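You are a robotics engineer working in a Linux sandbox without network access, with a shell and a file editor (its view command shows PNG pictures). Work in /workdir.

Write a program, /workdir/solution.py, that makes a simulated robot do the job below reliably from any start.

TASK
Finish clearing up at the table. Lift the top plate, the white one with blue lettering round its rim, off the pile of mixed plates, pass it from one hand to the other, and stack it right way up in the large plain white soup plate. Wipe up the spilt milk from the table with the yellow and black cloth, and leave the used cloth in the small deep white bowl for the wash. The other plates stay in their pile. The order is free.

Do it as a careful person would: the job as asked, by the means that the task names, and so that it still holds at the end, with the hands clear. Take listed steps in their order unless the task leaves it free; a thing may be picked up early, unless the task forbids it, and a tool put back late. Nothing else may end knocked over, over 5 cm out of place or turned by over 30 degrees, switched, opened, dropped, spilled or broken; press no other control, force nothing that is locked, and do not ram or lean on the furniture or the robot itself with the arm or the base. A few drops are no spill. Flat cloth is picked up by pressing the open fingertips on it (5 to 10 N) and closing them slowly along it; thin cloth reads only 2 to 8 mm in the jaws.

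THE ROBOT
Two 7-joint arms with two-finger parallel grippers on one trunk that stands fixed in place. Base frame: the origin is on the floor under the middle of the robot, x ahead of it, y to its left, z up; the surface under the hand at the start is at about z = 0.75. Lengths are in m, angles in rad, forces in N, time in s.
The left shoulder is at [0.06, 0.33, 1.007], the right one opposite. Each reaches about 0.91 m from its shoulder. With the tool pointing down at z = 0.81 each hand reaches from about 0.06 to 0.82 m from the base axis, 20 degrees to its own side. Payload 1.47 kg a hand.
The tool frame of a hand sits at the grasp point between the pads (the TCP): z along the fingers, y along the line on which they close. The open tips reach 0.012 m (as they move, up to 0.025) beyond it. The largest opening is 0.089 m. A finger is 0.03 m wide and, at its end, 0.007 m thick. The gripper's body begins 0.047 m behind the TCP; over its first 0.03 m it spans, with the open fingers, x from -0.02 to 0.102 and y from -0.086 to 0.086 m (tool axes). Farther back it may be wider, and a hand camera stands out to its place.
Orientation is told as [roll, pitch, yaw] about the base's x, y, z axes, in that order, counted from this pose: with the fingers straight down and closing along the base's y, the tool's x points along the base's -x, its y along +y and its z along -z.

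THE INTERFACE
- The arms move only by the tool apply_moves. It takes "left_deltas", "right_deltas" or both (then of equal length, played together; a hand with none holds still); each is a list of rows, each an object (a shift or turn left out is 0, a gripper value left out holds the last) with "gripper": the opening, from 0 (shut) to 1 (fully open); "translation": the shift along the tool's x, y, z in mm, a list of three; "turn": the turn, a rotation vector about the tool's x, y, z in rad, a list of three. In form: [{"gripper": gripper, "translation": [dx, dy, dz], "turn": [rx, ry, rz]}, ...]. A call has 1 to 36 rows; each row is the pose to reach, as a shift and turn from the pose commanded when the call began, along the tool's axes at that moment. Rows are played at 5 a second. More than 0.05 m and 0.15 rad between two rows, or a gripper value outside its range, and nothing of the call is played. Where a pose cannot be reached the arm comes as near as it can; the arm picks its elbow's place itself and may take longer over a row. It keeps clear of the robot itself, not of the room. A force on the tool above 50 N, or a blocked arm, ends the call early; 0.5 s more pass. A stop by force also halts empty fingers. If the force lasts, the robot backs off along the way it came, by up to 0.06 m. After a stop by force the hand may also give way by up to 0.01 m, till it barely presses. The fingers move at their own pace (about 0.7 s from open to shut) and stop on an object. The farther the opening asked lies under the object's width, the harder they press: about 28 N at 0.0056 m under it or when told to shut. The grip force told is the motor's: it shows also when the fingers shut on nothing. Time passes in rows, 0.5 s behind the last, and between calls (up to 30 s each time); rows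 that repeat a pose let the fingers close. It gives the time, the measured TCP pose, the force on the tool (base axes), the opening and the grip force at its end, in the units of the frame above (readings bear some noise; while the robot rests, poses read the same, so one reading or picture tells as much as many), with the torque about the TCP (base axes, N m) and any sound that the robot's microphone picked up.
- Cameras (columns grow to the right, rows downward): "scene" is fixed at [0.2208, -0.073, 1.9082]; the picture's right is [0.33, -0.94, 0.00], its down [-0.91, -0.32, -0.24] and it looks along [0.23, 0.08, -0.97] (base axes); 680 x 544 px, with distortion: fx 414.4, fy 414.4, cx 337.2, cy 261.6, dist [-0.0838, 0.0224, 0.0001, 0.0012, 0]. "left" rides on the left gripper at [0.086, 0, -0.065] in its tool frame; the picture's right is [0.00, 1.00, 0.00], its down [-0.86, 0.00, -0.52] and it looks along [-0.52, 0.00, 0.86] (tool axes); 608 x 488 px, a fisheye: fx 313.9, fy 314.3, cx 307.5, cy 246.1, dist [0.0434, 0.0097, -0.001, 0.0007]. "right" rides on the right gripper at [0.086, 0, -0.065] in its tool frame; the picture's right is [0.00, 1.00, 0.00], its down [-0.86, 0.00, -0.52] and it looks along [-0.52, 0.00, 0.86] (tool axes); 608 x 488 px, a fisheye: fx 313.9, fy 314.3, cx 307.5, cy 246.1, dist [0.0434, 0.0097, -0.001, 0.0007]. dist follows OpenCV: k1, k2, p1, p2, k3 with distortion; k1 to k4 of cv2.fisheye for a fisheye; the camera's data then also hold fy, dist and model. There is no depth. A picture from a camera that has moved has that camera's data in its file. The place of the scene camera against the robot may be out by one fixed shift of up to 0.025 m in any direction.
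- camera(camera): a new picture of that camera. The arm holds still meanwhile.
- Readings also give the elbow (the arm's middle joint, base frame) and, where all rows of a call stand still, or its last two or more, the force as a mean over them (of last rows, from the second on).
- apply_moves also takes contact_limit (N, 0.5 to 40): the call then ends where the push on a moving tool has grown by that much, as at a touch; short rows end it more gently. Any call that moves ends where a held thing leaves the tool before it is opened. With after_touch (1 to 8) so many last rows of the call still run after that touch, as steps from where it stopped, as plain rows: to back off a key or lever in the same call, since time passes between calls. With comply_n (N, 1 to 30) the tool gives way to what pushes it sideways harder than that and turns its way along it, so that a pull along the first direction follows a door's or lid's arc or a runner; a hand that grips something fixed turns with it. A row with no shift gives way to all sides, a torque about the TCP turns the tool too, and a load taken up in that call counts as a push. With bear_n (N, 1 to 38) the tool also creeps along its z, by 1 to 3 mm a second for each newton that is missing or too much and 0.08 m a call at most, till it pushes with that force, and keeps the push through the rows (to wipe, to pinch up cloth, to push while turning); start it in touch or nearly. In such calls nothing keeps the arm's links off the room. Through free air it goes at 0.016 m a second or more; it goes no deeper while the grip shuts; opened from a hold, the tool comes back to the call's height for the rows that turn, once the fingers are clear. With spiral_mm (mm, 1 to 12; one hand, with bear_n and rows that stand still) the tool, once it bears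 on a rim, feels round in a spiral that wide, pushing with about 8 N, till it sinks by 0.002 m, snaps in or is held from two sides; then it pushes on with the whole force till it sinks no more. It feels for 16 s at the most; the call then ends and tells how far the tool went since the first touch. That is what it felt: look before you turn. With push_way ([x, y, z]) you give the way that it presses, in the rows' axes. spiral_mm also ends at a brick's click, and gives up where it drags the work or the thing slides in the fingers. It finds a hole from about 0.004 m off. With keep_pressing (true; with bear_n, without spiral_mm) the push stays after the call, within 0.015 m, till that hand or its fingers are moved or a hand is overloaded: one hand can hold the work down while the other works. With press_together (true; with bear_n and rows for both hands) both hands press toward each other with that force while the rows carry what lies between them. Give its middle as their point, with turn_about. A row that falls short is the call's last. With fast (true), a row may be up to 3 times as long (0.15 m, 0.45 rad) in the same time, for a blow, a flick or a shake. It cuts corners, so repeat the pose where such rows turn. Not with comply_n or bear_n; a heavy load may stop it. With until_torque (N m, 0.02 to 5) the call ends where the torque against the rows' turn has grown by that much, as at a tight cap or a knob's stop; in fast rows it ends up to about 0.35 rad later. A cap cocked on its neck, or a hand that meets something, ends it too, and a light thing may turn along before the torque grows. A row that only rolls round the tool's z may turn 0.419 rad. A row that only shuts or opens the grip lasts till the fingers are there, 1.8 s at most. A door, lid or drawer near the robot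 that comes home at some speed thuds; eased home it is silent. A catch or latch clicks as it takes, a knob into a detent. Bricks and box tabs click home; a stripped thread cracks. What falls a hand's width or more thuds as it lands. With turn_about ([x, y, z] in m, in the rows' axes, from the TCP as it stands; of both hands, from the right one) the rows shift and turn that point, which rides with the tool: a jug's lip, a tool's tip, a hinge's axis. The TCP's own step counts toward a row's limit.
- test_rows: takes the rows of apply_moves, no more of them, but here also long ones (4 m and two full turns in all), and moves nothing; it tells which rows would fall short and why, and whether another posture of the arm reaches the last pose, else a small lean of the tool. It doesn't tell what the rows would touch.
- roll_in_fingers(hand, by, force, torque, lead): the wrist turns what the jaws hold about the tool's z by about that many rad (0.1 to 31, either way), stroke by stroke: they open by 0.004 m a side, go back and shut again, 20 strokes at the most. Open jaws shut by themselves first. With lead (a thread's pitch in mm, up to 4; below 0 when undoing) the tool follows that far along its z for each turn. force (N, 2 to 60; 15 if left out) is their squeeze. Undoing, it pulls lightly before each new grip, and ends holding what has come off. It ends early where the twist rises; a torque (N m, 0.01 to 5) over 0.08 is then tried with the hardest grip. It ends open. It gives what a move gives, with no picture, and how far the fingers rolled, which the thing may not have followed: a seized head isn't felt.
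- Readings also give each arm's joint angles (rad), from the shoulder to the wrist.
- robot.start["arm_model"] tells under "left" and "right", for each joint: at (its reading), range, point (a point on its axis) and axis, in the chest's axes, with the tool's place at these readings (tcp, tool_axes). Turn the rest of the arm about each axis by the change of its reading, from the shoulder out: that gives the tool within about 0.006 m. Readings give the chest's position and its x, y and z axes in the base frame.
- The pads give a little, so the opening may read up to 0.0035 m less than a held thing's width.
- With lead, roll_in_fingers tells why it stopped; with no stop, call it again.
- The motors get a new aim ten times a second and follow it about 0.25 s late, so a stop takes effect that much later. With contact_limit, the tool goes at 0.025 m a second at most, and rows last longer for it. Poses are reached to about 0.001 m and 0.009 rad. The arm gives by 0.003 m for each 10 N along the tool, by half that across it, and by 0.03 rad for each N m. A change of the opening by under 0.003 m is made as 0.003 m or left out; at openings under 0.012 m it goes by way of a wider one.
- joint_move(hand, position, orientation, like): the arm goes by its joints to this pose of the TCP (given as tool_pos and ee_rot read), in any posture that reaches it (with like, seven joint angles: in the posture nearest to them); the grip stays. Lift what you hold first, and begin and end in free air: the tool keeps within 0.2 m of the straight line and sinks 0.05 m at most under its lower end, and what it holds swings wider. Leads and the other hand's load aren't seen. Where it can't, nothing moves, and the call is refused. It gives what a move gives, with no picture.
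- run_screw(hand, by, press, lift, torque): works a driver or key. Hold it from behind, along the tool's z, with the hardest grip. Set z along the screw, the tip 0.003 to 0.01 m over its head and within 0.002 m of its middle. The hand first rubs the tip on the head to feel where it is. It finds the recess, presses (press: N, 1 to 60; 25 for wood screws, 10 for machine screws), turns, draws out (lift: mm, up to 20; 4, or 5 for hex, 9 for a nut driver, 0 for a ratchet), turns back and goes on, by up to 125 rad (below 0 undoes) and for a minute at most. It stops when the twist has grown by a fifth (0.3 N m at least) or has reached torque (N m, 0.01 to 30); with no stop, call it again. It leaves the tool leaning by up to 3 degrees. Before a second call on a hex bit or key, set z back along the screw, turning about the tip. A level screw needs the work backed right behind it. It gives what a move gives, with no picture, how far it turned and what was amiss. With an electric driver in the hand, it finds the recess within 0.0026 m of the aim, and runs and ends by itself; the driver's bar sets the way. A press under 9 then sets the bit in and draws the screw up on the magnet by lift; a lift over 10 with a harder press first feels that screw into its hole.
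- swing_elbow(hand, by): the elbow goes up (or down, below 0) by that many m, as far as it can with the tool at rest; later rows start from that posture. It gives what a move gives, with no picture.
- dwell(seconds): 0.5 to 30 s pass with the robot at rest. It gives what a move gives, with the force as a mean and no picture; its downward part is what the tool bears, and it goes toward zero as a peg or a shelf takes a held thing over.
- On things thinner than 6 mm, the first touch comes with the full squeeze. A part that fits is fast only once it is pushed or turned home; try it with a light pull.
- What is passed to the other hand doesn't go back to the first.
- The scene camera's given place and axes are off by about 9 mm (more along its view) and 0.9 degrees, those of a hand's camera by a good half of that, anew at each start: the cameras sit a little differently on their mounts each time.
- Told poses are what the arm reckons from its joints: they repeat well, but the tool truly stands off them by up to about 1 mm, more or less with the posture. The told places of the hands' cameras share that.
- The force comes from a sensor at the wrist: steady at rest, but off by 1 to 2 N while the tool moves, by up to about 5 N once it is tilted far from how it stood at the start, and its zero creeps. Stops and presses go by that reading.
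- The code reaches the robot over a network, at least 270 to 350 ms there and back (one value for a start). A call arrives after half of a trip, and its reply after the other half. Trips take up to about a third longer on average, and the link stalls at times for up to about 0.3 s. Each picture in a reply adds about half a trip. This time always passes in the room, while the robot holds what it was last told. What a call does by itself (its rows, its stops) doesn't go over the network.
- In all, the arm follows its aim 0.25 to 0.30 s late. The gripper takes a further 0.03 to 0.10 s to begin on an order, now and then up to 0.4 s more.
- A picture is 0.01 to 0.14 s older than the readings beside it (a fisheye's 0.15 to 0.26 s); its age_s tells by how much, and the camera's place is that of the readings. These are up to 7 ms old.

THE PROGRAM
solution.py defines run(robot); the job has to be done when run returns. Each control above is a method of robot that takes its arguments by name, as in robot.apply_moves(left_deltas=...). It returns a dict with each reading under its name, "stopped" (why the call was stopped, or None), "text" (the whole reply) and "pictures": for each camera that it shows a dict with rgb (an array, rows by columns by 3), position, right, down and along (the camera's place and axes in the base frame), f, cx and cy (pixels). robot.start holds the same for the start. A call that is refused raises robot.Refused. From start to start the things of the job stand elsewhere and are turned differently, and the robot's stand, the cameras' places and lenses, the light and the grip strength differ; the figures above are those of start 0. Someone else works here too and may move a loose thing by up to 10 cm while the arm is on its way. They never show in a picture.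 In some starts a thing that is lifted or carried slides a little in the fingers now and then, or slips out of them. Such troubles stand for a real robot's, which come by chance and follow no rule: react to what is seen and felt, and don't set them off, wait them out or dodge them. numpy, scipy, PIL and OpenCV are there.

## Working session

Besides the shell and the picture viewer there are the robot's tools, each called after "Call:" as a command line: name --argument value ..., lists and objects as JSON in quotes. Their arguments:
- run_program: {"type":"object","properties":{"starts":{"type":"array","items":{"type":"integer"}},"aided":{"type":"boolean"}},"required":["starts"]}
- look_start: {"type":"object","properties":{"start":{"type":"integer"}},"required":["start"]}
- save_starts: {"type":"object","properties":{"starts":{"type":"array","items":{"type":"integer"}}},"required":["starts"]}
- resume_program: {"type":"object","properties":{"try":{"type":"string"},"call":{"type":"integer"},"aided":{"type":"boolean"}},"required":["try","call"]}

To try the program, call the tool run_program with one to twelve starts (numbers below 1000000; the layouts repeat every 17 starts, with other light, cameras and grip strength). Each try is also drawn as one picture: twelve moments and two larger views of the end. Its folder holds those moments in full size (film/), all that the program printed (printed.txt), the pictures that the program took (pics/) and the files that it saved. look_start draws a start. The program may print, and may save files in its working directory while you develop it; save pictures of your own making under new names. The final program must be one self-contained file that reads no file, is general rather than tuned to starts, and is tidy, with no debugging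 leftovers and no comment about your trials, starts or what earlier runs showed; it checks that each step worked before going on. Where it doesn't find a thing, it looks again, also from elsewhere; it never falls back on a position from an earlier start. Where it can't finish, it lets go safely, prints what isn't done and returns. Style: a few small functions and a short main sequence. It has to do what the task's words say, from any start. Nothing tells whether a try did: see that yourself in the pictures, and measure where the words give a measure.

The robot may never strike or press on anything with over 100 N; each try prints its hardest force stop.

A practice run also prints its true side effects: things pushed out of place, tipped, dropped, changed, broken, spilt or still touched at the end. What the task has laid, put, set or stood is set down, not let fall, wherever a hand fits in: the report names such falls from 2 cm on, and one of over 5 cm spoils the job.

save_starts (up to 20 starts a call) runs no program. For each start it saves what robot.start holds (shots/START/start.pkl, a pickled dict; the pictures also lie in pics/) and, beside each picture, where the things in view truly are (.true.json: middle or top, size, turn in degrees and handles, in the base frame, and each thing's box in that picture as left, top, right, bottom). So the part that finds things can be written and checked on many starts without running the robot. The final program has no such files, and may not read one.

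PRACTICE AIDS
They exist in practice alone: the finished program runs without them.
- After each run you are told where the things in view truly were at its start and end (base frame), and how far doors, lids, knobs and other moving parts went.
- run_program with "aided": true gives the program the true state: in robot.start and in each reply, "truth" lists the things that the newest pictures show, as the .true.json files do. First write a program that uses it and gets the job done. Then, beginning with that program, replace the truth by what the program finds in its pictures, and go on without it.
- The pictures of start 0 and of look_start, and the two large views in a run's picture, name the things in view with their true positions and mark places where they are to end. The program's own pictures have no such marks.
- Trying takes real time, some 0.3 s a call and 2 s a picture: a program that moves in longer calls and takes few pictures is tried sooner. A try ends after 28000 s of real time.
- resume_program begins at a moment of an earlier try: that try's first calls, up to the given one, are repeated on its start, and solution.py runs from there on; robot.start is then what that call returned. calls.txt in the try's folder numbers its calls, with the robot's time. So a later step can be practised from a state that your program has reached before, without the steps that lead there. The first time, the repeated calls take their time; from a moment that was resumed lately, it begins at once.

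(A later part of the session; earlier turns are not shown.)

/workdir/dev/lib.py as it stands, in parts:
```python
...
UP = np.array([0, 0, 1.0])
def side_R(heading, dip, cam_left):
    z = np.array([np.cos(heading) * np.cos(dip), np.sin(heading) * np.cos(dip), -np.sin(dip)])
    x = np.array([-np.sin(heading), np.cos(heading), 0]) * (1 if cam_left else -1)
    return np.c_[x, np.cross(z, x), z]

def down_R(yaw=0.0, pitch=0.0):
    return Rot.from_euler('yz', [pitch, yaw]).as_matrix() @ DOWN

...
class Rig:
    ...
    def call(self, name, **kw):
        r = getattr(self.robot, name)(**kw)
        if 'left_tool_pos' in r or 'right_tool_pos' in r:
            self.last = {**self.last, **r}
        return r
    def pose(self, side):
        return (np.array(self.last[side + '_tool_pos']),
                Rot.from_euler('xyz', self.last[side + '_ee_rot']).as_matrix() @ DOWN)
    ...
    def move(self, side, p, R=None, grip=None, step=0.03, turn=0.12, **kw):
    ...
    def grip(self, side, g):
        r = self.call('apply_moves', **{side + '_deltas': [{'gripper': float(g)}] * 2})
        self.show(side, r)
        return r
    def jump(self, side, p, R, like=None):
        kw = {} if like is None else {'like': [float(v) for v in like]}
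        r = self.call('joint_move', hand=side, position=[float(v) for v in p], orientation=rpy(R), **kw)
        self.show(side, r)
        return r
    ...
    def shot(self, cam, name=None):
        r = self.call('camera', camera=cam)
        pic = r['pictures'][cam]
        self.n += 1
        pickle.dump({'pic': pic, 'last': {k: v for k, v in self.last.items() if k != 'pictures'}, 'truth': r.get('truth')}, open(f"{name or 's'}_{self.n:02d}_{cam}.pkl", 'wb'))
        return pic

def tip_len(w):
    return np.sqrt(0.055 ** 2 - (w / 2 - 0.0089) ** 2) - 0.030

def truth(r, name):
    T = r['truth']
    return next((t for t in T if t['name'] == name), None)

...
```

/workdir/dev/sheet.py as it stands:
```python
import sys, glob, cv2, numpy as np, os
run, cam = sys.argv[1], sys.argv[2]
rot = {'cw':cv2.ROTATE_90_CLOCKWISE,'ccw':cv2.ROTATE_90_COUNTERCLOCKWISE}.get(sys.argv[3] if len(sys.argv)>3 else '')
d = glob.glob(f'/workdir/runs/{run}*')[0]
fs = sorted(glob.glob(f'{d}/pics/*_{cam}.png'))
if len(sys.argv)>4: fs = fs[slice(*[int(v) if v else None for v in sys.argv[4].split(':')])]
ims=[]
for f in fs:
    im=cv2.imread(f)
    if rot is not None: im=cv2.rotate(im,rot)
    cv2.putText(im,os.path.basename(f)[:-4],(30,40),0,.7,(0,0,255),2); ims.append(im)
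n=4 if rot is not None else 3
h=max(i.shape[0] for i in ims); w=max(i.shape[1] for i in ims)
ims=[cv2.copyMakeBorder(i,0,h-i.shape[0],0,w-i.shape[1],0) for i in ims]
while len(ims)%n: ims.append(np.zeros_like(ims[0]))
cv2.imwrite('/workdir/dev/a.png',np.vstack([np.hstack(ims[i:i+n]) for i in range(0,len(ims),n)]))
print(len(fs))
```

View /workdir/dev/a.png

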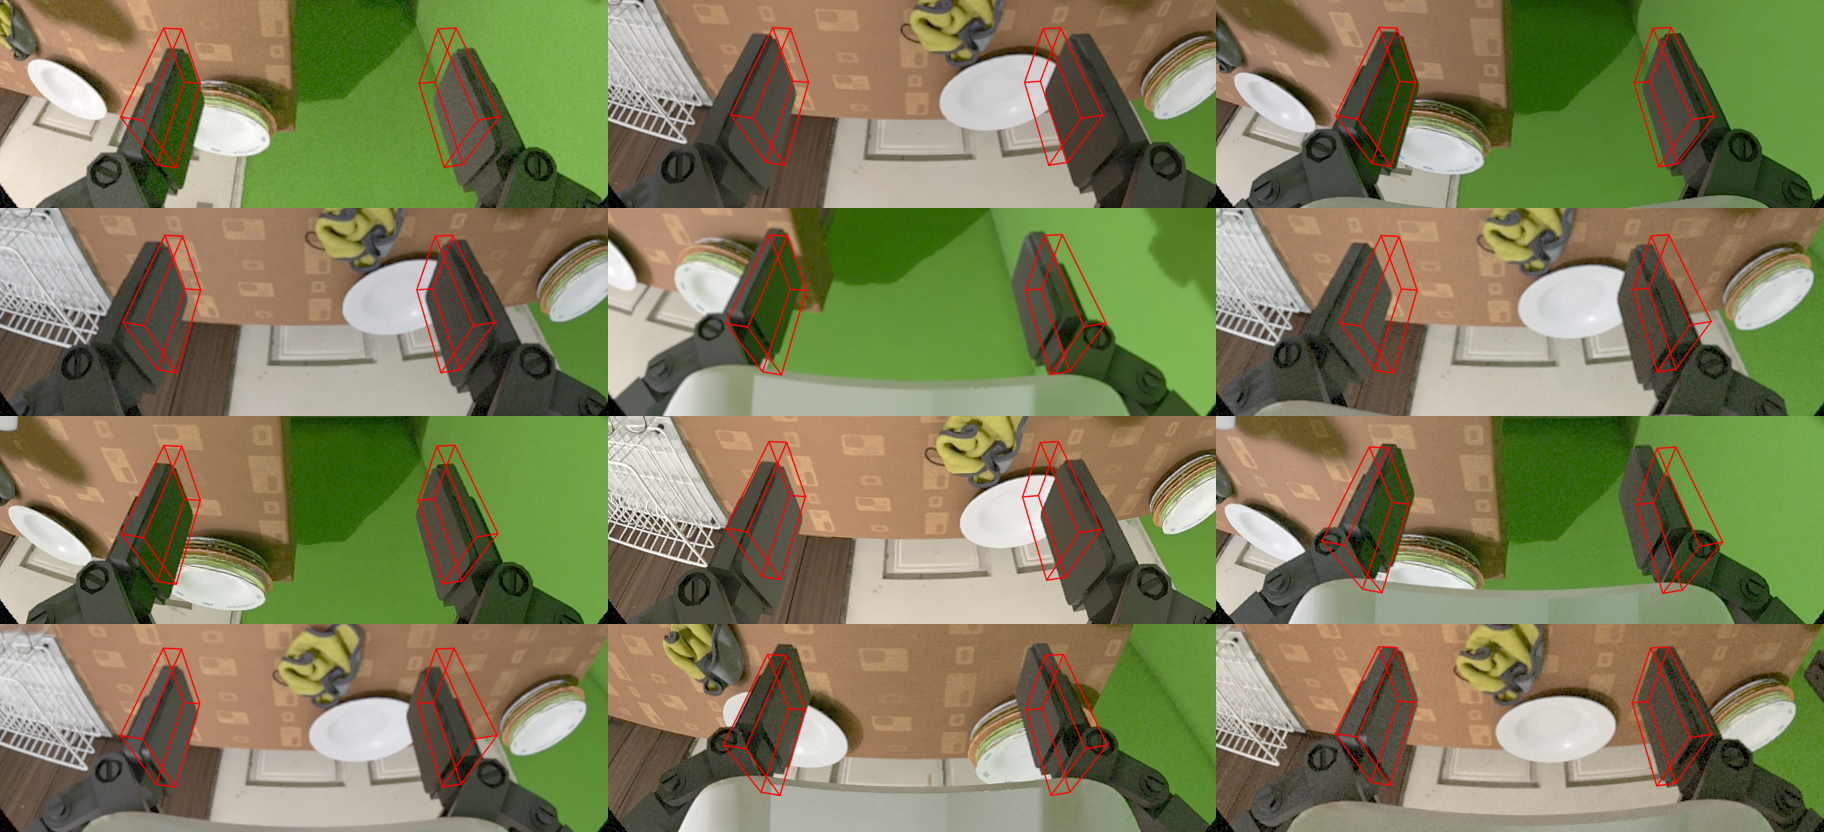

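View /workdir/dev/b.png

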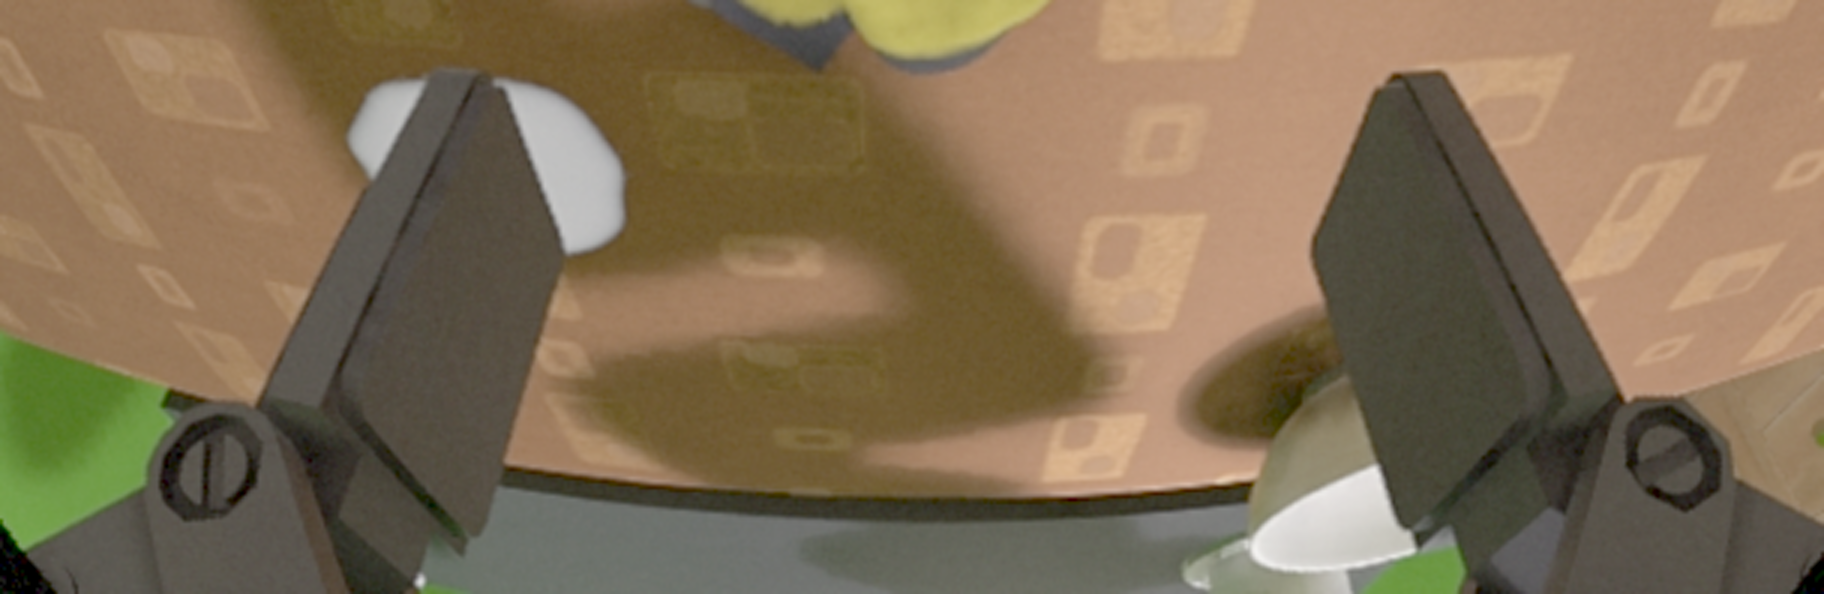

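```bash
cd /workdir; cat >> dev/lib.py <<'EOF'

def unit(a):
    return np.array([np.cos(a), np.sin(a), 0.0])

def rim_truth(g, side=None):
    t = truth(g.last, 'lettered plate')
    return np.array(t['centre']) + UP * 0.0175
EOF
cat > dev/e5.py <<'EOF'

def brief(g, tag, side):
    a = truth(g.last, 'lettered plate')
    p, R = g.pose(side)
    L = g.last
    tip = p + R[:, 2] * tip_len(L[side + '_grip_width'])
    if a is None:
        print(tag, 'no plate'); return
    print(f"{L['time_s']:5.1f} {tag}: plate {a['centre']} tilt {a['tilt']} {a['foot_top_z']} tip r {np.linalg.norm(tip[:2]-a['centre'][:2]):.4f} dz {a['centre'][2]+.0175-tip[2]:.4f} w {L[side+'_grip_width']} gf {L[side+'_gripper_force']} FL {L['left_force']} FR {L['right_force']} q {np.round(L[side+'_joint angles'],1)} stop {L['stopped']} {L.get('sound','')}")

def run(robot):
    g = Rig(robot)
    g.show = lambda *a: None
    g.move('left', [0.42, 0.42, 1.12], down_R())
    g.move('right', [0.42, -0.42, 1.12], down_R())
    g.jump('right', [0.35, -0.6, 1.1], down_R(np.pi), [-0.7, 0, 0, 1.7, 0, 1.4, -0.7])
    g.shot('scene', 'survey')
    g.jump('left', [0.45, 0.33, 1.17], down_R(-1.4, -0.15), [0, 0, 0, 1.7, 0.3, 1.4, 1.4])
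    g.shot('left', 'watch')
    g.move('right', [0.45, -0.25, 1.05], down_R(np.pi, 0.3))
    g.shot('right', 'survey')
    k = np.array(truth(robot.start, 'microfibre cloth')['centre'])
    g.move('right', [k[0], k[1], 0.97], down_R(np.pi, 0.3))
    g.shot('right', 'cloth')
    g.move('right', [k[0], k[1], 0.87], down_R(np.pi))
    g.shot('right', 'cloth')
    g.shot('left', 'watch')
    g.move('right', [0.45, -0.3, 1.1], down_R(np.pi))
    c = rim_truth(g)
    h = np.arctan2(c[1] - 0.33, c[0] - 0.06) - 0.4
    dip = 0.32
    R = side_R(h, dip, True)
    d = unit(h)
    w = 0.020
    def at(r, z):
        return c - d * r + UP * z - R[:, 2] * tip_len(w) + R[:, 1] * w / 2
    g.jump('left', at(0.17, 0.2), side_R(h, 0.7, True), [-0.5, 0.3, 0.1, 2.0, 2.3, 0.7, -1.2])
    g.shot('left', 'pile')
    g.move('left', at(0.14, 0.09), R, grip=w / 0.0887)
    g.shot('left', 'pile')
    g.move('left', at(0.115, 0.03), R)
    g.shot('left', 'pile'); brief(g, 'near', 'left')
    c = rim_truth(g)
    g.move('left', at(0.112, -0.009), R)
    g.move('left', at(0.094, -0.009), R, step=0.0012, contact_limit=3)
    brief(g, 'touch', 'left')
    r0 = -(g.pose('left')[0] - at(0, 0)) @ d + 0.0007
    g.move('left', at(r0, 0.018), R, step=0.003)
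    brief(g, 'up', 'left')
    g.move('left', at(0.072, 0.014), R, step=0.002)
    brief(g, 'in', 'left')
    g.grip('left', 0)
    brief(g, 'shut', 'left')
    g.move('left', g.pose('left')[0] + UP * 0.035, R, step=0.005)
    g.shot('left', 'held'); brief(g, 'lift', 'left')
    H = np.array([0.62, 0.08, 0.90])
    RL = side_R(-0.87, dip, True)
    g.move('left', H - unit(-0.87) * 0.105, RL, step=0.015)
    brief(g, 'carry', 'left')
    hR = 0.87
    g.jump('right', H - unit(hR) * 0.2 + UP * 0.2, side_R(hR, 0.7, False), [0.5, 0.3, 0.1, 2.0, 2.3, 0.7, -1.2])
    g.shot('right', 'pass'); g.shot('left', 'held')
    RR = side_R(hR, dip, False)
    g.move('right', H - unit(hR) * 0.16 + UP * 0.09, RR, grip=0.034 / 0.0887)
    g.shot('right', 'pass'); brief(g, 'near', 'right')
    c = rim_truth(g)
    goal = c - unit(hR) * 0.080 - UP * 0.0085 - RR[:, 2] * 0.0247
    g.move('right', goal - RR[:, 2] * 0.05, RR)
    g.move('right', goal, RR, step=0.005, contact_limit=4)
    g.shot('right', 'in'); brief(g, 'in', 'right')
    g.call('apply_moves', right_deltas=[{'gripper': 0.0}] * 5, comply_n=2)
    brief(g, 'shut', 'right'); brief(g, 'shut', 'left')
    g.grip('left', 0.4)
    brief(g, 'open', 'right')
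    p, R = g.pose('left')
    g.move('left', p - R[:, 2] * 0.07, R, step=0.01)
    brief(g, 'out', 'right')
    g.move('left', H - unit(-0.87) * 0.2 + UP * 0.2, side_R(-0.87, 0.7, True))
    g.shot('left', 'pass'); g.shot('right', 'held')
    S = np.array(truth(g.last, 'large soup plate')['centre'])
    h2 = np.arctan2(S[1] + 0.33, S[0] - 0.06) + 0.9
    R2 = side_R(h2, dip, False)
    p, R = g.pose('right')
    loc = R.T @ (rim_truth(g) - p)
    g.move('right', np.r_[S[:2], 0.87] - R2 @ loc, R2, step=0.015)
    hw = np.arctan2(S[1] - 0.33, S[0] - 0.06) - 0.3
    g.move('left', np.r_[S[:2], 1.1] - unit(hw) * 0.28, side_R(hw, 0.8, True))
    g.shot('left', 'soup'); g.shot('right', 'soup'); g.shot('scene', 'soup'); brief(g, 'over', 'right')
    S = np.array(truth(g.last, 'large soup plate')['centre'])
    p, R = g.pose('right')
    loc = R.T @ (rim_truth(g) - p)
    g.move('right', np.r_[S[:2], 0.815] - R2 @ loc, R2, step=0.01)
    brief(g, 'low', 'right')
    g.move('right', np.r_[S[:2], 0.785] - R2 @ loc, R2, step=0.0012, contact_limit=3)
    g.shot('right', 'down'); brief(g, 'down', 'right')
    p, R = g.pose('right')
    g.move('right', p + UP * 0.005, R, grip=0.014 / 0.0887, step=0.002)
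    g.shot('right', 'down'); brief(g, 'open', 'right')
    p, R = g.pose('right')
    for k in range(1, 5):
        g.move('right', p - R[:, 2] * 0.012 * k, R, step=0.003)
        brief(g, 'out', 'right')
    g.move('right', p - R[:, 2] * 0.1 + UP * 0.1, R)
    g.shot('left', 'done'); g.shot('right', 'done'); brief(g, 'end', 'right')
EOF
cat dev/lib.py dev/e5.py > solution.py
```

```text
(no output)
```

Call:
run_program --starts '[0]' --aided true

```text
start 0: the program ran to its end; ended at 103 s after 59 calls; force stops 0; side effects: none; picture: runs/006_start0/film.png
truly, at the start (base frame, m): lettered plate middle [0.832, 0.437, 0.821], turned -90.0 degrees; large soup plate middle [0.84, 0.01, 0.769], turned 160.0 degrees; microfibre cloth middle [0.665, -0.087, 0.768], its own corners [[0.556, -0.054, 0.755], [0.665, -0.09, 0.753], [0.713, -0.127, 0.753], [0.667, -0.09, 0.791]], 31% lying open; cereal bowl middle [0.331, -0.302, 0.784], turned -108.0 degrees; hanging loop middle [0.704, -0.155, 0.753]
truly, at the end (base frame, m): lettered plate middle [0.84, 0.008, 0.776], turned -101.0 degrees; large soup plate middle [0.84, 0.009, 0.769], turned 159.0 degrees; microfibre cloth middle [0.665, -0.087, 0.768], its own corners [[0.556, -0.054, 0.755], [0.665, -0.09, 0.753], [0.713, -0.127, 0.753], [0.667, -0.09, 0.791]], 31% lying open; cereal bowl middle [0.331, -0.302, 0.784], turned -108.0 degrees; hanging loop middle [0.704, -0.155, 0.753]; room door middle [1.068, 0.046, 1.002], turned to 0.0 degrees (shut 0.0, open 85.0); flowered plate middle [0.831, 0.437, 0.813], turned -78.0 degrees; ribbed plate middle [0.831, 0.437, 0.806], turned -115.0 degrees; ribbed plate middle [0.83, 0.438, 0.8], turned -50.0 degrees; plastic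 plate middle [0.83, 0.439, 0.794], turned -90.0 degrees
truly, parts that move: room door turns from 0 (shut) to 85 (open) degrees: 0 at the start, 0 to 0 on the way, 0 at the end; door handle turns from 0 (shut) to 40 (open) degrees: -0 at the start, -0 to -0 on the way, -0 at the end
-1.5 -0.5  2.   2.3  2.6  0.9 -0.8] stop None 
 67.4 shut: plate [0.621, 0.079, 0.882] tilt 0 [0.863, 0.901] tip r 0.0838 dz 0.0068 w 0.004 gf 26.5 FL [-0.3, 0.1, -3.1] FR [-0.3, -1.9, -1.1] q [ 0.6  0.1 -0.5  2.5  2.1  0.9 -1.1] stop None 
 69.1 open: plate [0.62, 0.079, 0.88] tilt 1 [0.86, 0.899] tip r 0.0803 dz 0.0076 w 0.004 gf 25.9 FL [-0.3, 0.0, 0.1] FR [-0.3, -2.0, -1.7] q [-1.5 -0.5  2.   2.3  2.6  0.9 -0.8] stop None 
 71.5 out: plate [0.62, 0.079, 0.88] tilt 1 [0.86, 0.899] tip r 0.0803 dz 0.0076 w 0.004 gf 25.9 FL [-0.3, 0.2, 0.0] FR [0.0, -1.6, -1.6] q [-1.5 -0.5  2.   2.3  2.6  0.9 -0.8] stop None 
 81.8 over: plate [0.84, 0.011, 0.852] tilt 1 [0.833, 0.871] tip r 0.0801 dz 0.0077 w 0.004 gf 26.2 FL [-0.2, 0.0, -0.1] FR [0.0, -1.4, -1.6] q [-2.7 -1.4  2.2  0.9  2.3  1.5 -0.3] stop None 
 86.1 low: plate [0.84, 0.01, 0.798] tilt 1 [0.779, 0.817] tip r 0.0802 dz 0.0077 w 0.004 gf 25.8 FL [-0.2, 0.1, 0.0] FR [-0.3, -1.1, -1.6] q [-2.8 -1.5  2.2  0.8  2.3  1.5 -0.4] stop None 
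 90.4 down: plate [0.84, 0.012, 0.783] tilt 0 [0.764, 0.802] tip r 0.0810 dz 0.0078 w 0.004 gf 26.1 FL [-0.2, 0.1, -0.1] FR [1.1, -0.2, -0.5] q [-2.8 -1.5  2.2  0.8  2.3  1.5 -0.4] stop stopped in row 18 (right hand): the force on the tool changed by as much as was asked; the commanded pose now lies on the row's line, as far along as the tool got 
 92.3 open: plate [0.84, 0.011, 0.779] tilt 4 [0.753, 0.805] tip r 0.0791 dz -0.0015 w 0.0136 gf 0.1 FL [-0.3, 0.0, -0.1] FR [1.4, 1.0, 0.1] q [-2.8 -1.5  2.2  0.8  2.3  1.5 -0.4] stop None 
 94.6 out: plate [0.84, 0.009, 0.779] tilt 4 [0.753, 0.804] tip r 0.0893 dz -0.0053 w 0.0136 gf 0.1 FL [-0.2, 0.1, -0.1] FR [0.7, 1.3, -0.2] q [-2.8 -1.5  2.2  0.8  2.3  1.5 -0.4] stop None 
 96.3 out: plate [0.84, 0.008, 0.776] tilt 0 [0.758, 0.794] tip r 0.1000 dz -0.0115 w 0.0136 gf 0.2 FL [-0.2, 0.1, 0.0] FR [-0.1, 0.3, -0.2] q [-2.8 -1.5  2.2  0.9  2.3  1.5 -0.4] stop None 
 98.0 out: plate [0.84, 0.008, 0.776] tilt 0 [0.758, 0.794] tip r 0.1108 dz -0.0155 w 0.0139 gf 0.0 FL [-0.4, 0.1, 0.1] FR [-0.3, -1.2, -2.0] q [-2.8 -1.4  2.2  0.9  2.3  1.6 -0.4] stop None 
100.5 out: plate [0.84, 0.008, 0.776] tilt 0 [0.758, 0.794] tip r 0.1215 dz -0.0172 w 0.0139 gf 0.1 FL [-0.4, 0.1, 0.0] FR [0.0, -1.1, -1.6] q [-2.8 -1.4  2.2  1.   2.3  1.6 -0.4] stop None 
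102.3 end: plate [0.84, 0.008, 0.776] tilt 0 [0.758, 0.794] tip r 0.1715 dz -0.1346 w 0.0139 gf 0.1 FL [-0.5, 0.3, -0.2] FR [-0.1, -0.9, -1.9] q [-2.7 -1.2  2.1  1.1  2.2  1.8 -0.4] stop None
```

```bash
cd /workdir; cut -c1-250 runs/006_start0/printed.txt | head -12; python3 dev/sheet.py 006 left ccw 1:; cp dev/a.png dev/b.png;  python3 dev/sheet.py 006 right cw 1:
```

```text
 33.4 near: plate [0.832, 0.437, 0.821] tilt 0 [0.803, 0.839] tip r 0.1114 dz -0.0386 w 0.0195 gf 0.1 FL [0.0, -0.1, 0.0] FR [0.0, -0.1, -0.3] q [ 0.2  0.6 -0.7  2.   2.3  1.  -0.8] stop None 
 38.9 touch: plate [0.833, 0.437, 0.821] tilt 0 [0.803, 0.839] tip r 0.0923 dz -0.0009 w 0.0195 gf 0.6 FL [-2.1, 0.2, 0.2] FR [0.0, -0.1, -0.3] q [ 0.2  0.7 -0.6  2.   2.4  1.  -0.9] stop None 
 41.5 up: plate [0.831, 0.438, 0.831] tilt 7 [0.797, 0.865] tip r 0.0907 dz -0.0163 w 0.0201 gf 0.5 FL [-0.3, 0.0, -1.5] FR [0.1, 0.2, -0.4] q [ 0.2  0.6 -0.7  2.   2.3  1.  -0.8] stop None 
 44.8 in: plate [0.841, 0.434, 0.833] tilt 8 [0.799, 0.868] tip r 0.0781 dz -0.0120 w 0.0201 gf 0.6 FL [-1.4, 0.8, -1.1] FR [0.1, 0.0, -0.3] q [ 0.2  0.7 -0.6  1.9  2.4  1.  -0.8] stop None 
 46.4 shut: plate [0.845, 0.432, 0.851] tilt 1 [0.831, 0.87] tip r 0.0829 dz 0.0069 w 0.004 gf 25.9 FL [-0.5, 0.2, 0.1] FR [0.0, 0.3, -0.1] q [ 0.2  0.7 -0.6  1.9  2.4  0.9 -0.8] stop None 
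 48.9 lift: plate [0.845, 0.432, 0.888] tilt 0 [0.87, 0.906] tip r 0.0833 dz 0.0073 w 0.004 gf 25.4 FL [-0.4, 0.0, -3.0] FR [0.0, 0.0, -0.2] q [ 0.3  0.6 -0.6  1.9  2.3  0.9 -0.8] stop None 
 55.0 carry: plate [0.62, 0.079, 0.882] tilt 1 [0.863, 0.901] tip r 0.0830 dz 0.0066 w 0.004 gf 26.4 FL [-0.2, 0.2, -2.7] FR [-0.2, 0.0, 0.2] q [ 0.6  0.1 -0.5  2.5  2.1  0.9 -1.1] stop None 
 59.9 near: plate [0.62, 0.079, 0.882] tilt 1 [0.863, 0.901] tip r 0.1361 dz -0.0825 w 0.0335 gf 0.1 FL [-0.4, 0.1, -3.0] FR [0.0, -1.9, -1.7] q [-0.8 -0.4  1.2  2.5  2.3  0.8 -0.7] stop None 
 64.7 in: plate [0.62, 0.079, 0.882] tilt 1 [0.863, 0.901] tip r 0.0804 dz 0.0088 w 0.0335 gf 0.1 FL [-0.3, 0.1, -2.8] FR [-0.4, -2.0, -1.5] q [-1.5 -0.5  2.   2.3  2.6  0.9 -0.8] stop None 
 67.4 shut: plate [0.621, 0.079, 0.882] tilt 0 [0.863, 0.901] tip r 0.0810 dz 0.0087 w 0.004 gf 25.3 FL [-0.3, 0.1, -3.1] FR [-0.3, -1.9, -1.1] q [-1.5 -0.5  2.   2.3  2.6  0.9 -0.8] stop None 
 67.4 shut: plate [0.621, 0.079, 0.882] tilt 0 [0.863, 0.901] tip r 0.0838 dz 0.0068 w 0.004 gf 26.5 FL [-0.3, 0.1, -3.1] FR [-0.3, -1.9, -1.1] q [ 0.6  0.1 -0.5  2.5  2.1  0.9 -1.1] stop None 
 69.1 open: plate [0.62, 0.079, 0.88] tilt 1 [0.86, 0.899] tip r 0.0803 dz 0.0076 w 0.004 gf 25.9 FL [-0.3, 0.0, 0.1] FR [-0.3, -2.0, -1.7] q [-1.5 -0.5  2.   2.3  2.6  0.9 -0.8] stop None 
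10
11
```

View /workdir/dev/a.png

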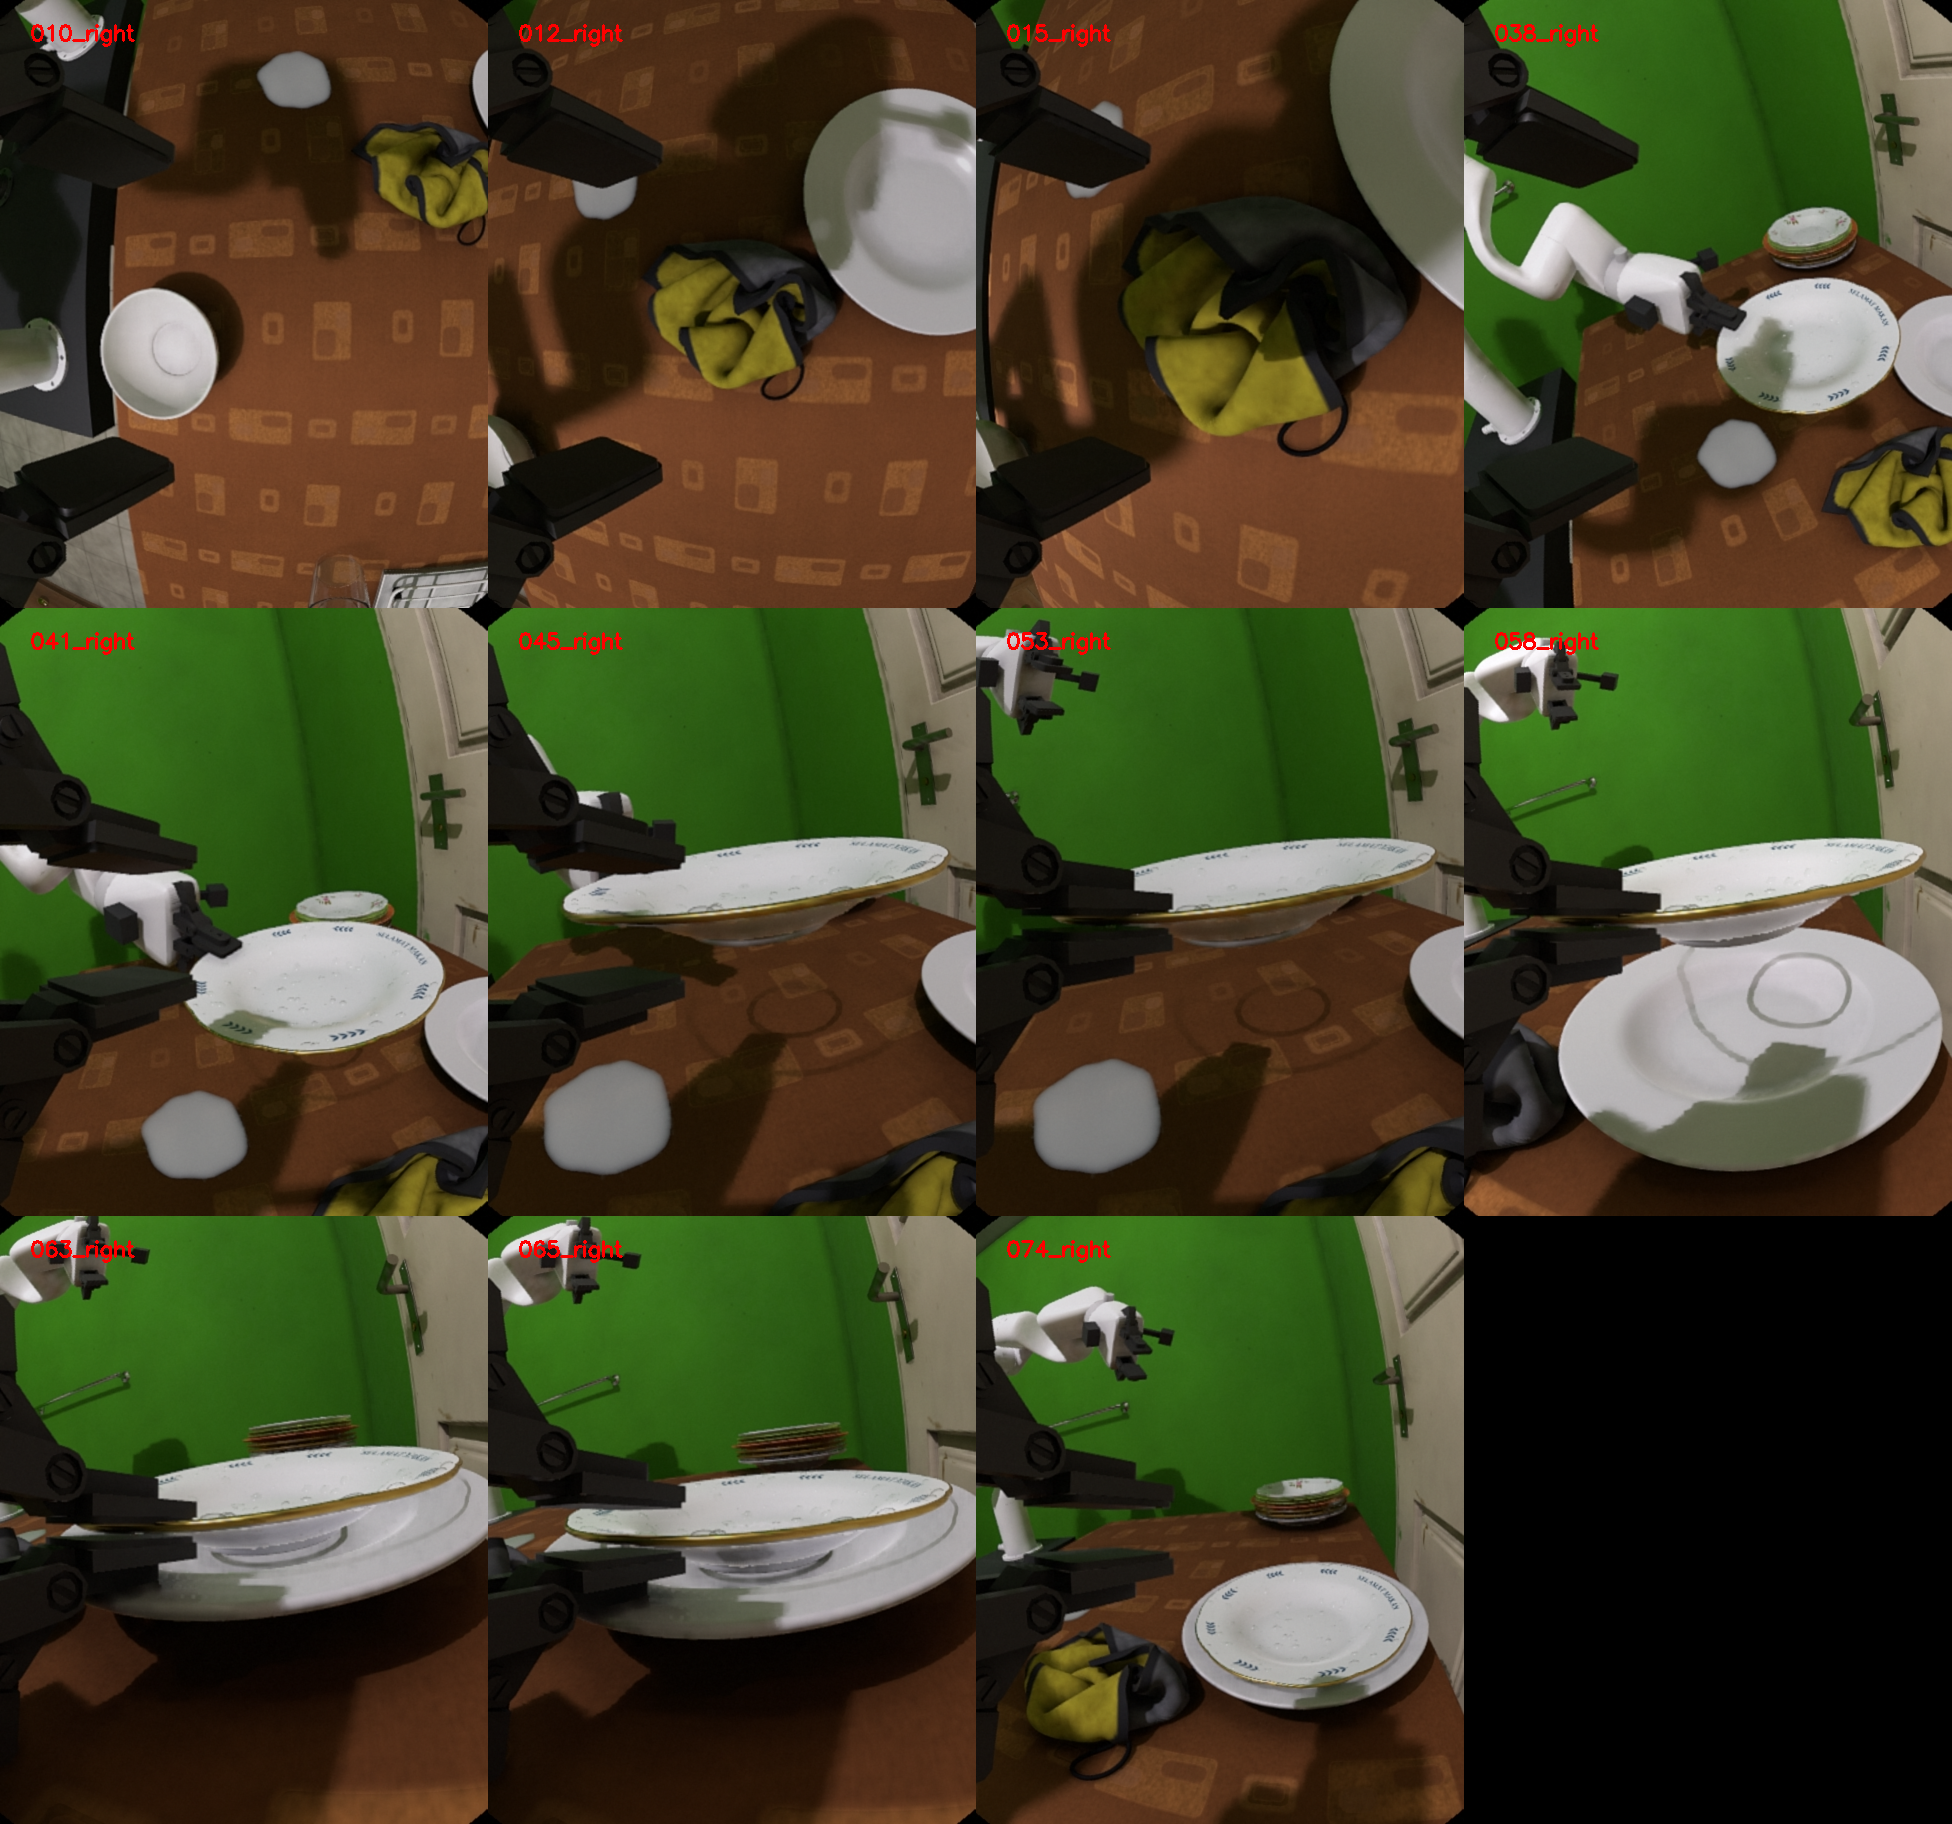

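View /workdir/dev/b.png

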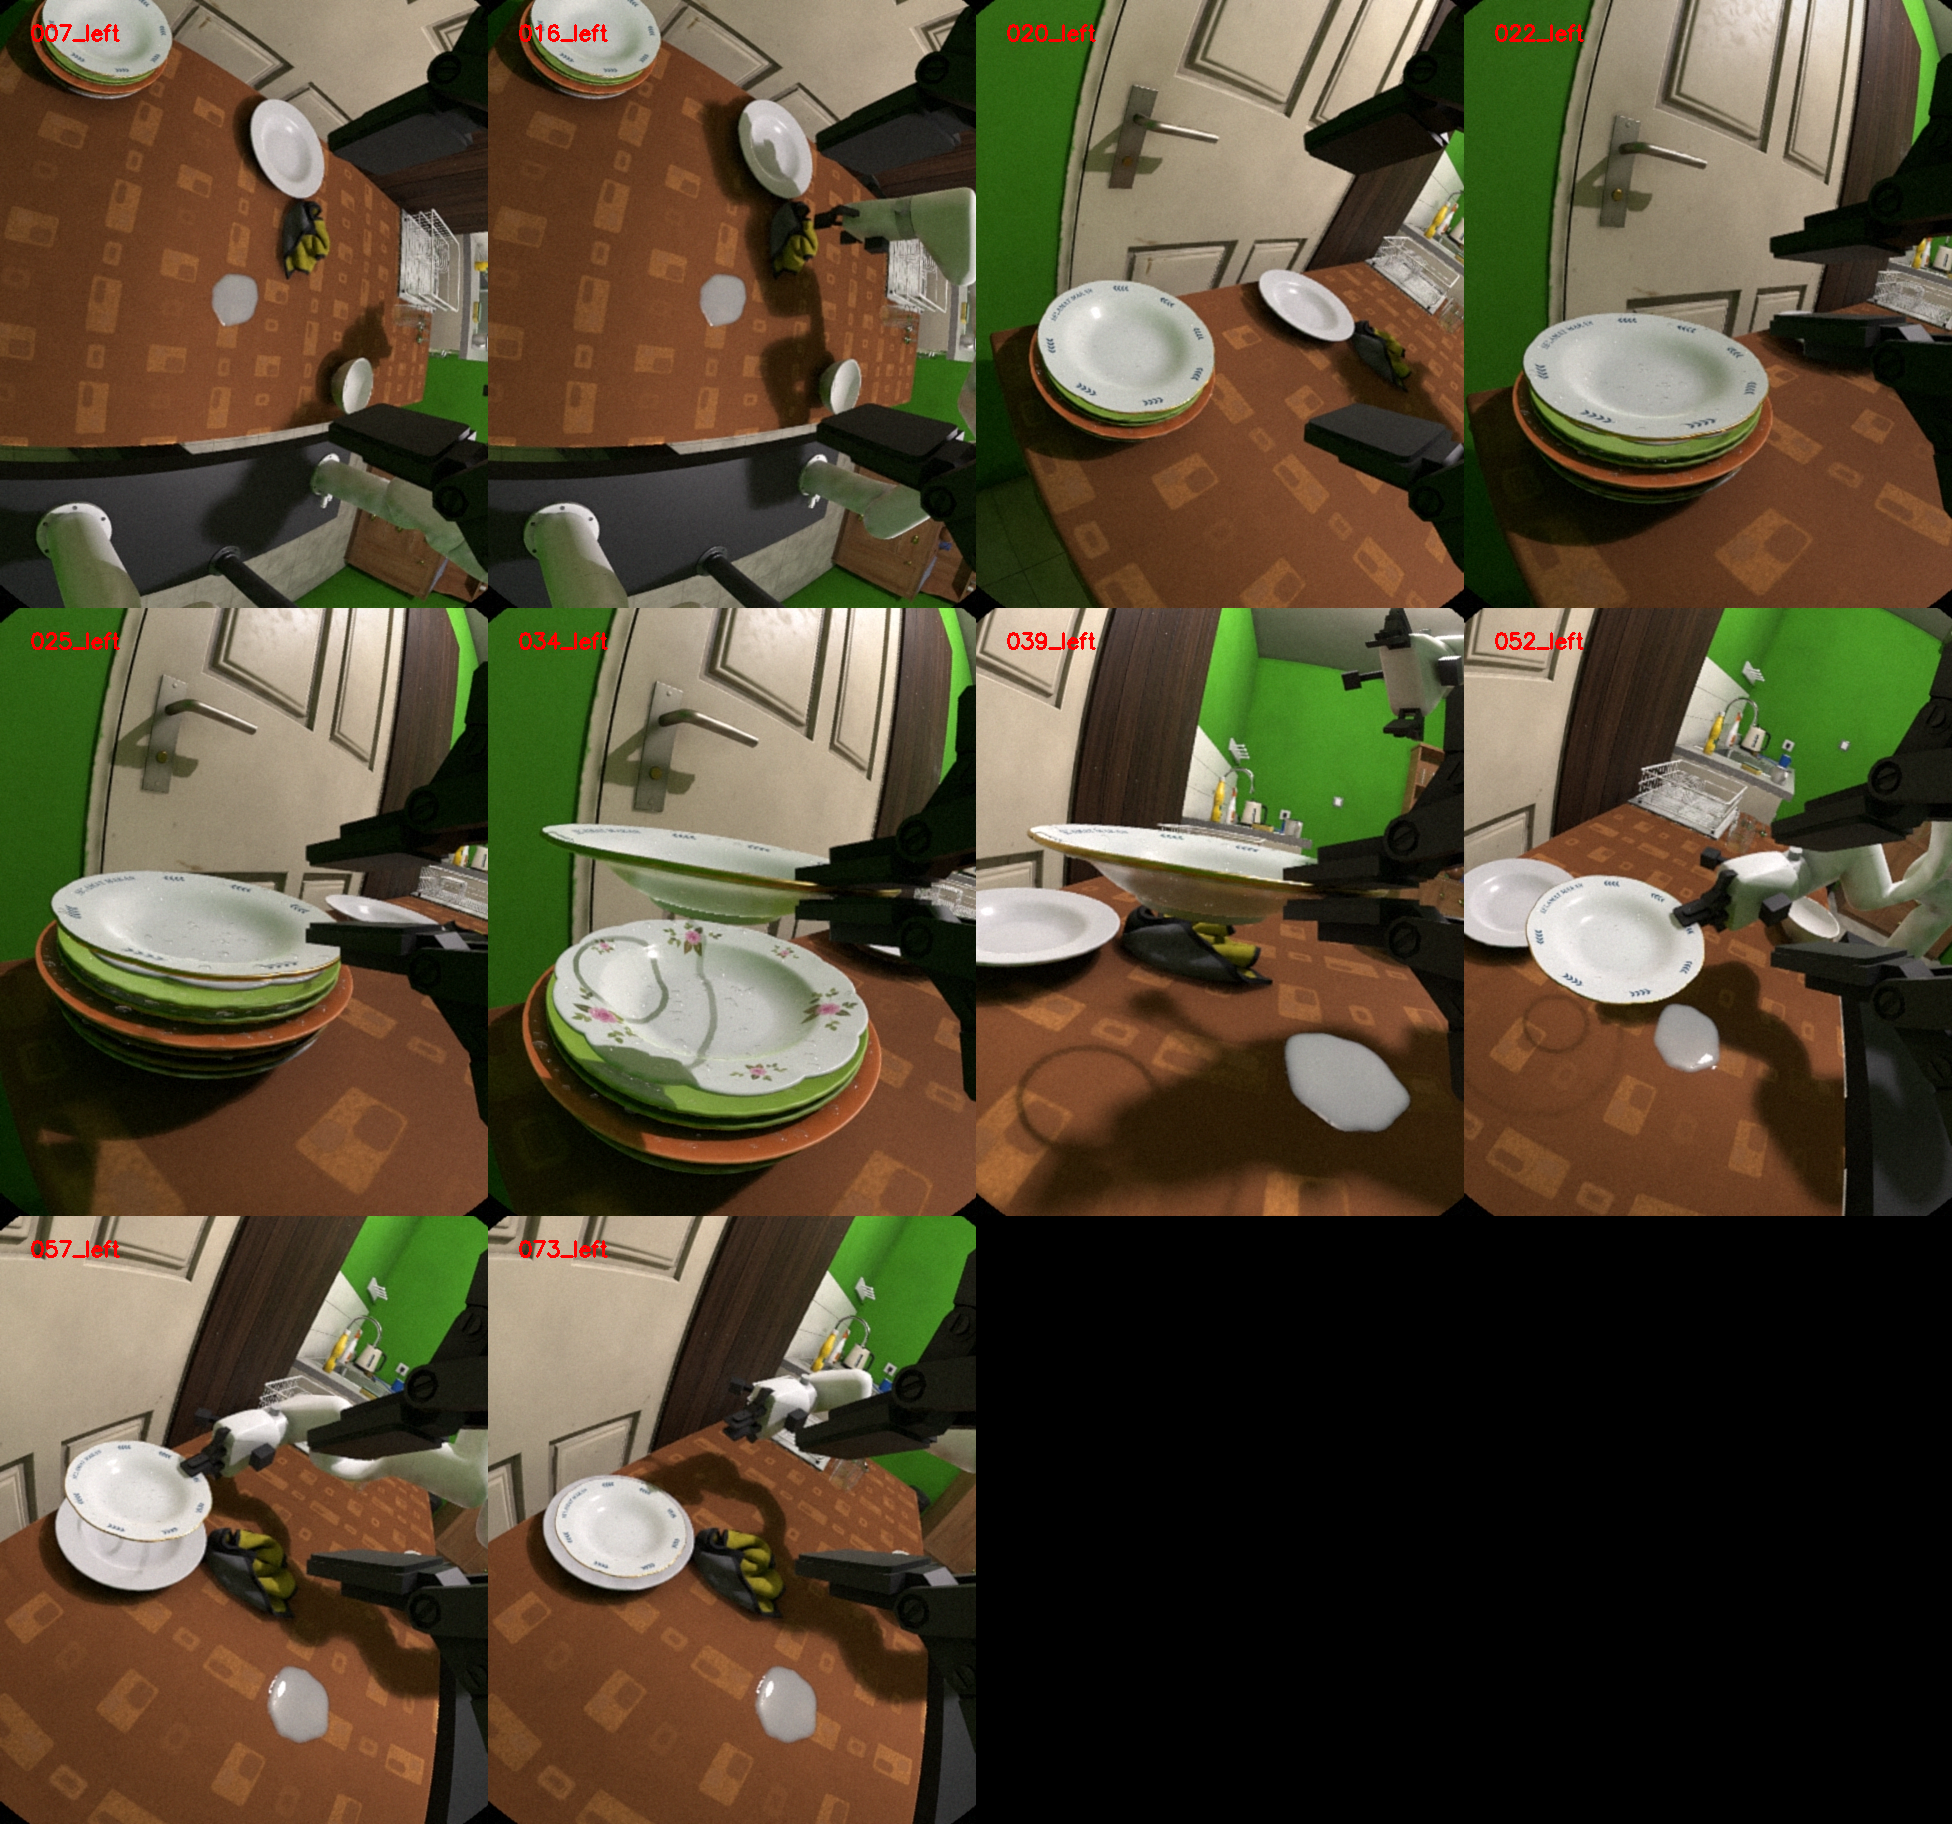

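```bash
cd /workdir; python3 - <<'EOF'
s=open('dev/e5.py').read()
s=s.replace("down_R(-1.4, -0.15)","down_R(-1.5, -0.35)")
s=s.replace("    H = np.array([0.62, 0.08, 0.90])\n","")
s=s.replace("""    hR = 0.87
    g.jump('right', H - unit(hR) * 0.2 + UP * 0.2, side_R(hR, 0.7, False), [0.5, 0.3, 0.1, 2.0, 2.3, 0.7, -1.2])
""","")
s=s.replace("""    g.move('right', [0.45, -0.3, 1.1], down_R(np.pi))
""","""    g.move('right', [0.5, -0.2, 1.1], down_R(np.pi))
    g.move('left', [0.5, 0.45, 1.12])
    H = np.array([0.64, 0.12, 0.90]); hR = 0.92
    g.jump('right', H - unit(hR) * 0.16 + UP * 0.15, side_R(hR, 0.6, False), [0.5, 0.3, 0.1, 2.0, 2.3, 0.7, -1.2])
    brief(g, 'wait', 'right')
""")
s=s.replace("-0.87","-0.92")
s=s.replace("    g.shot('left', 'pass'); g.shot('right', 'held')","    g.shot('left', 'pass'); g.shot('right', 'held'); brief(g, 'seen', 'right')")
open('dev/e5.py','w').write(s)
EOF
cat dev/lib.py dev/e5.py > solution.py
```

```text
(no output)
```

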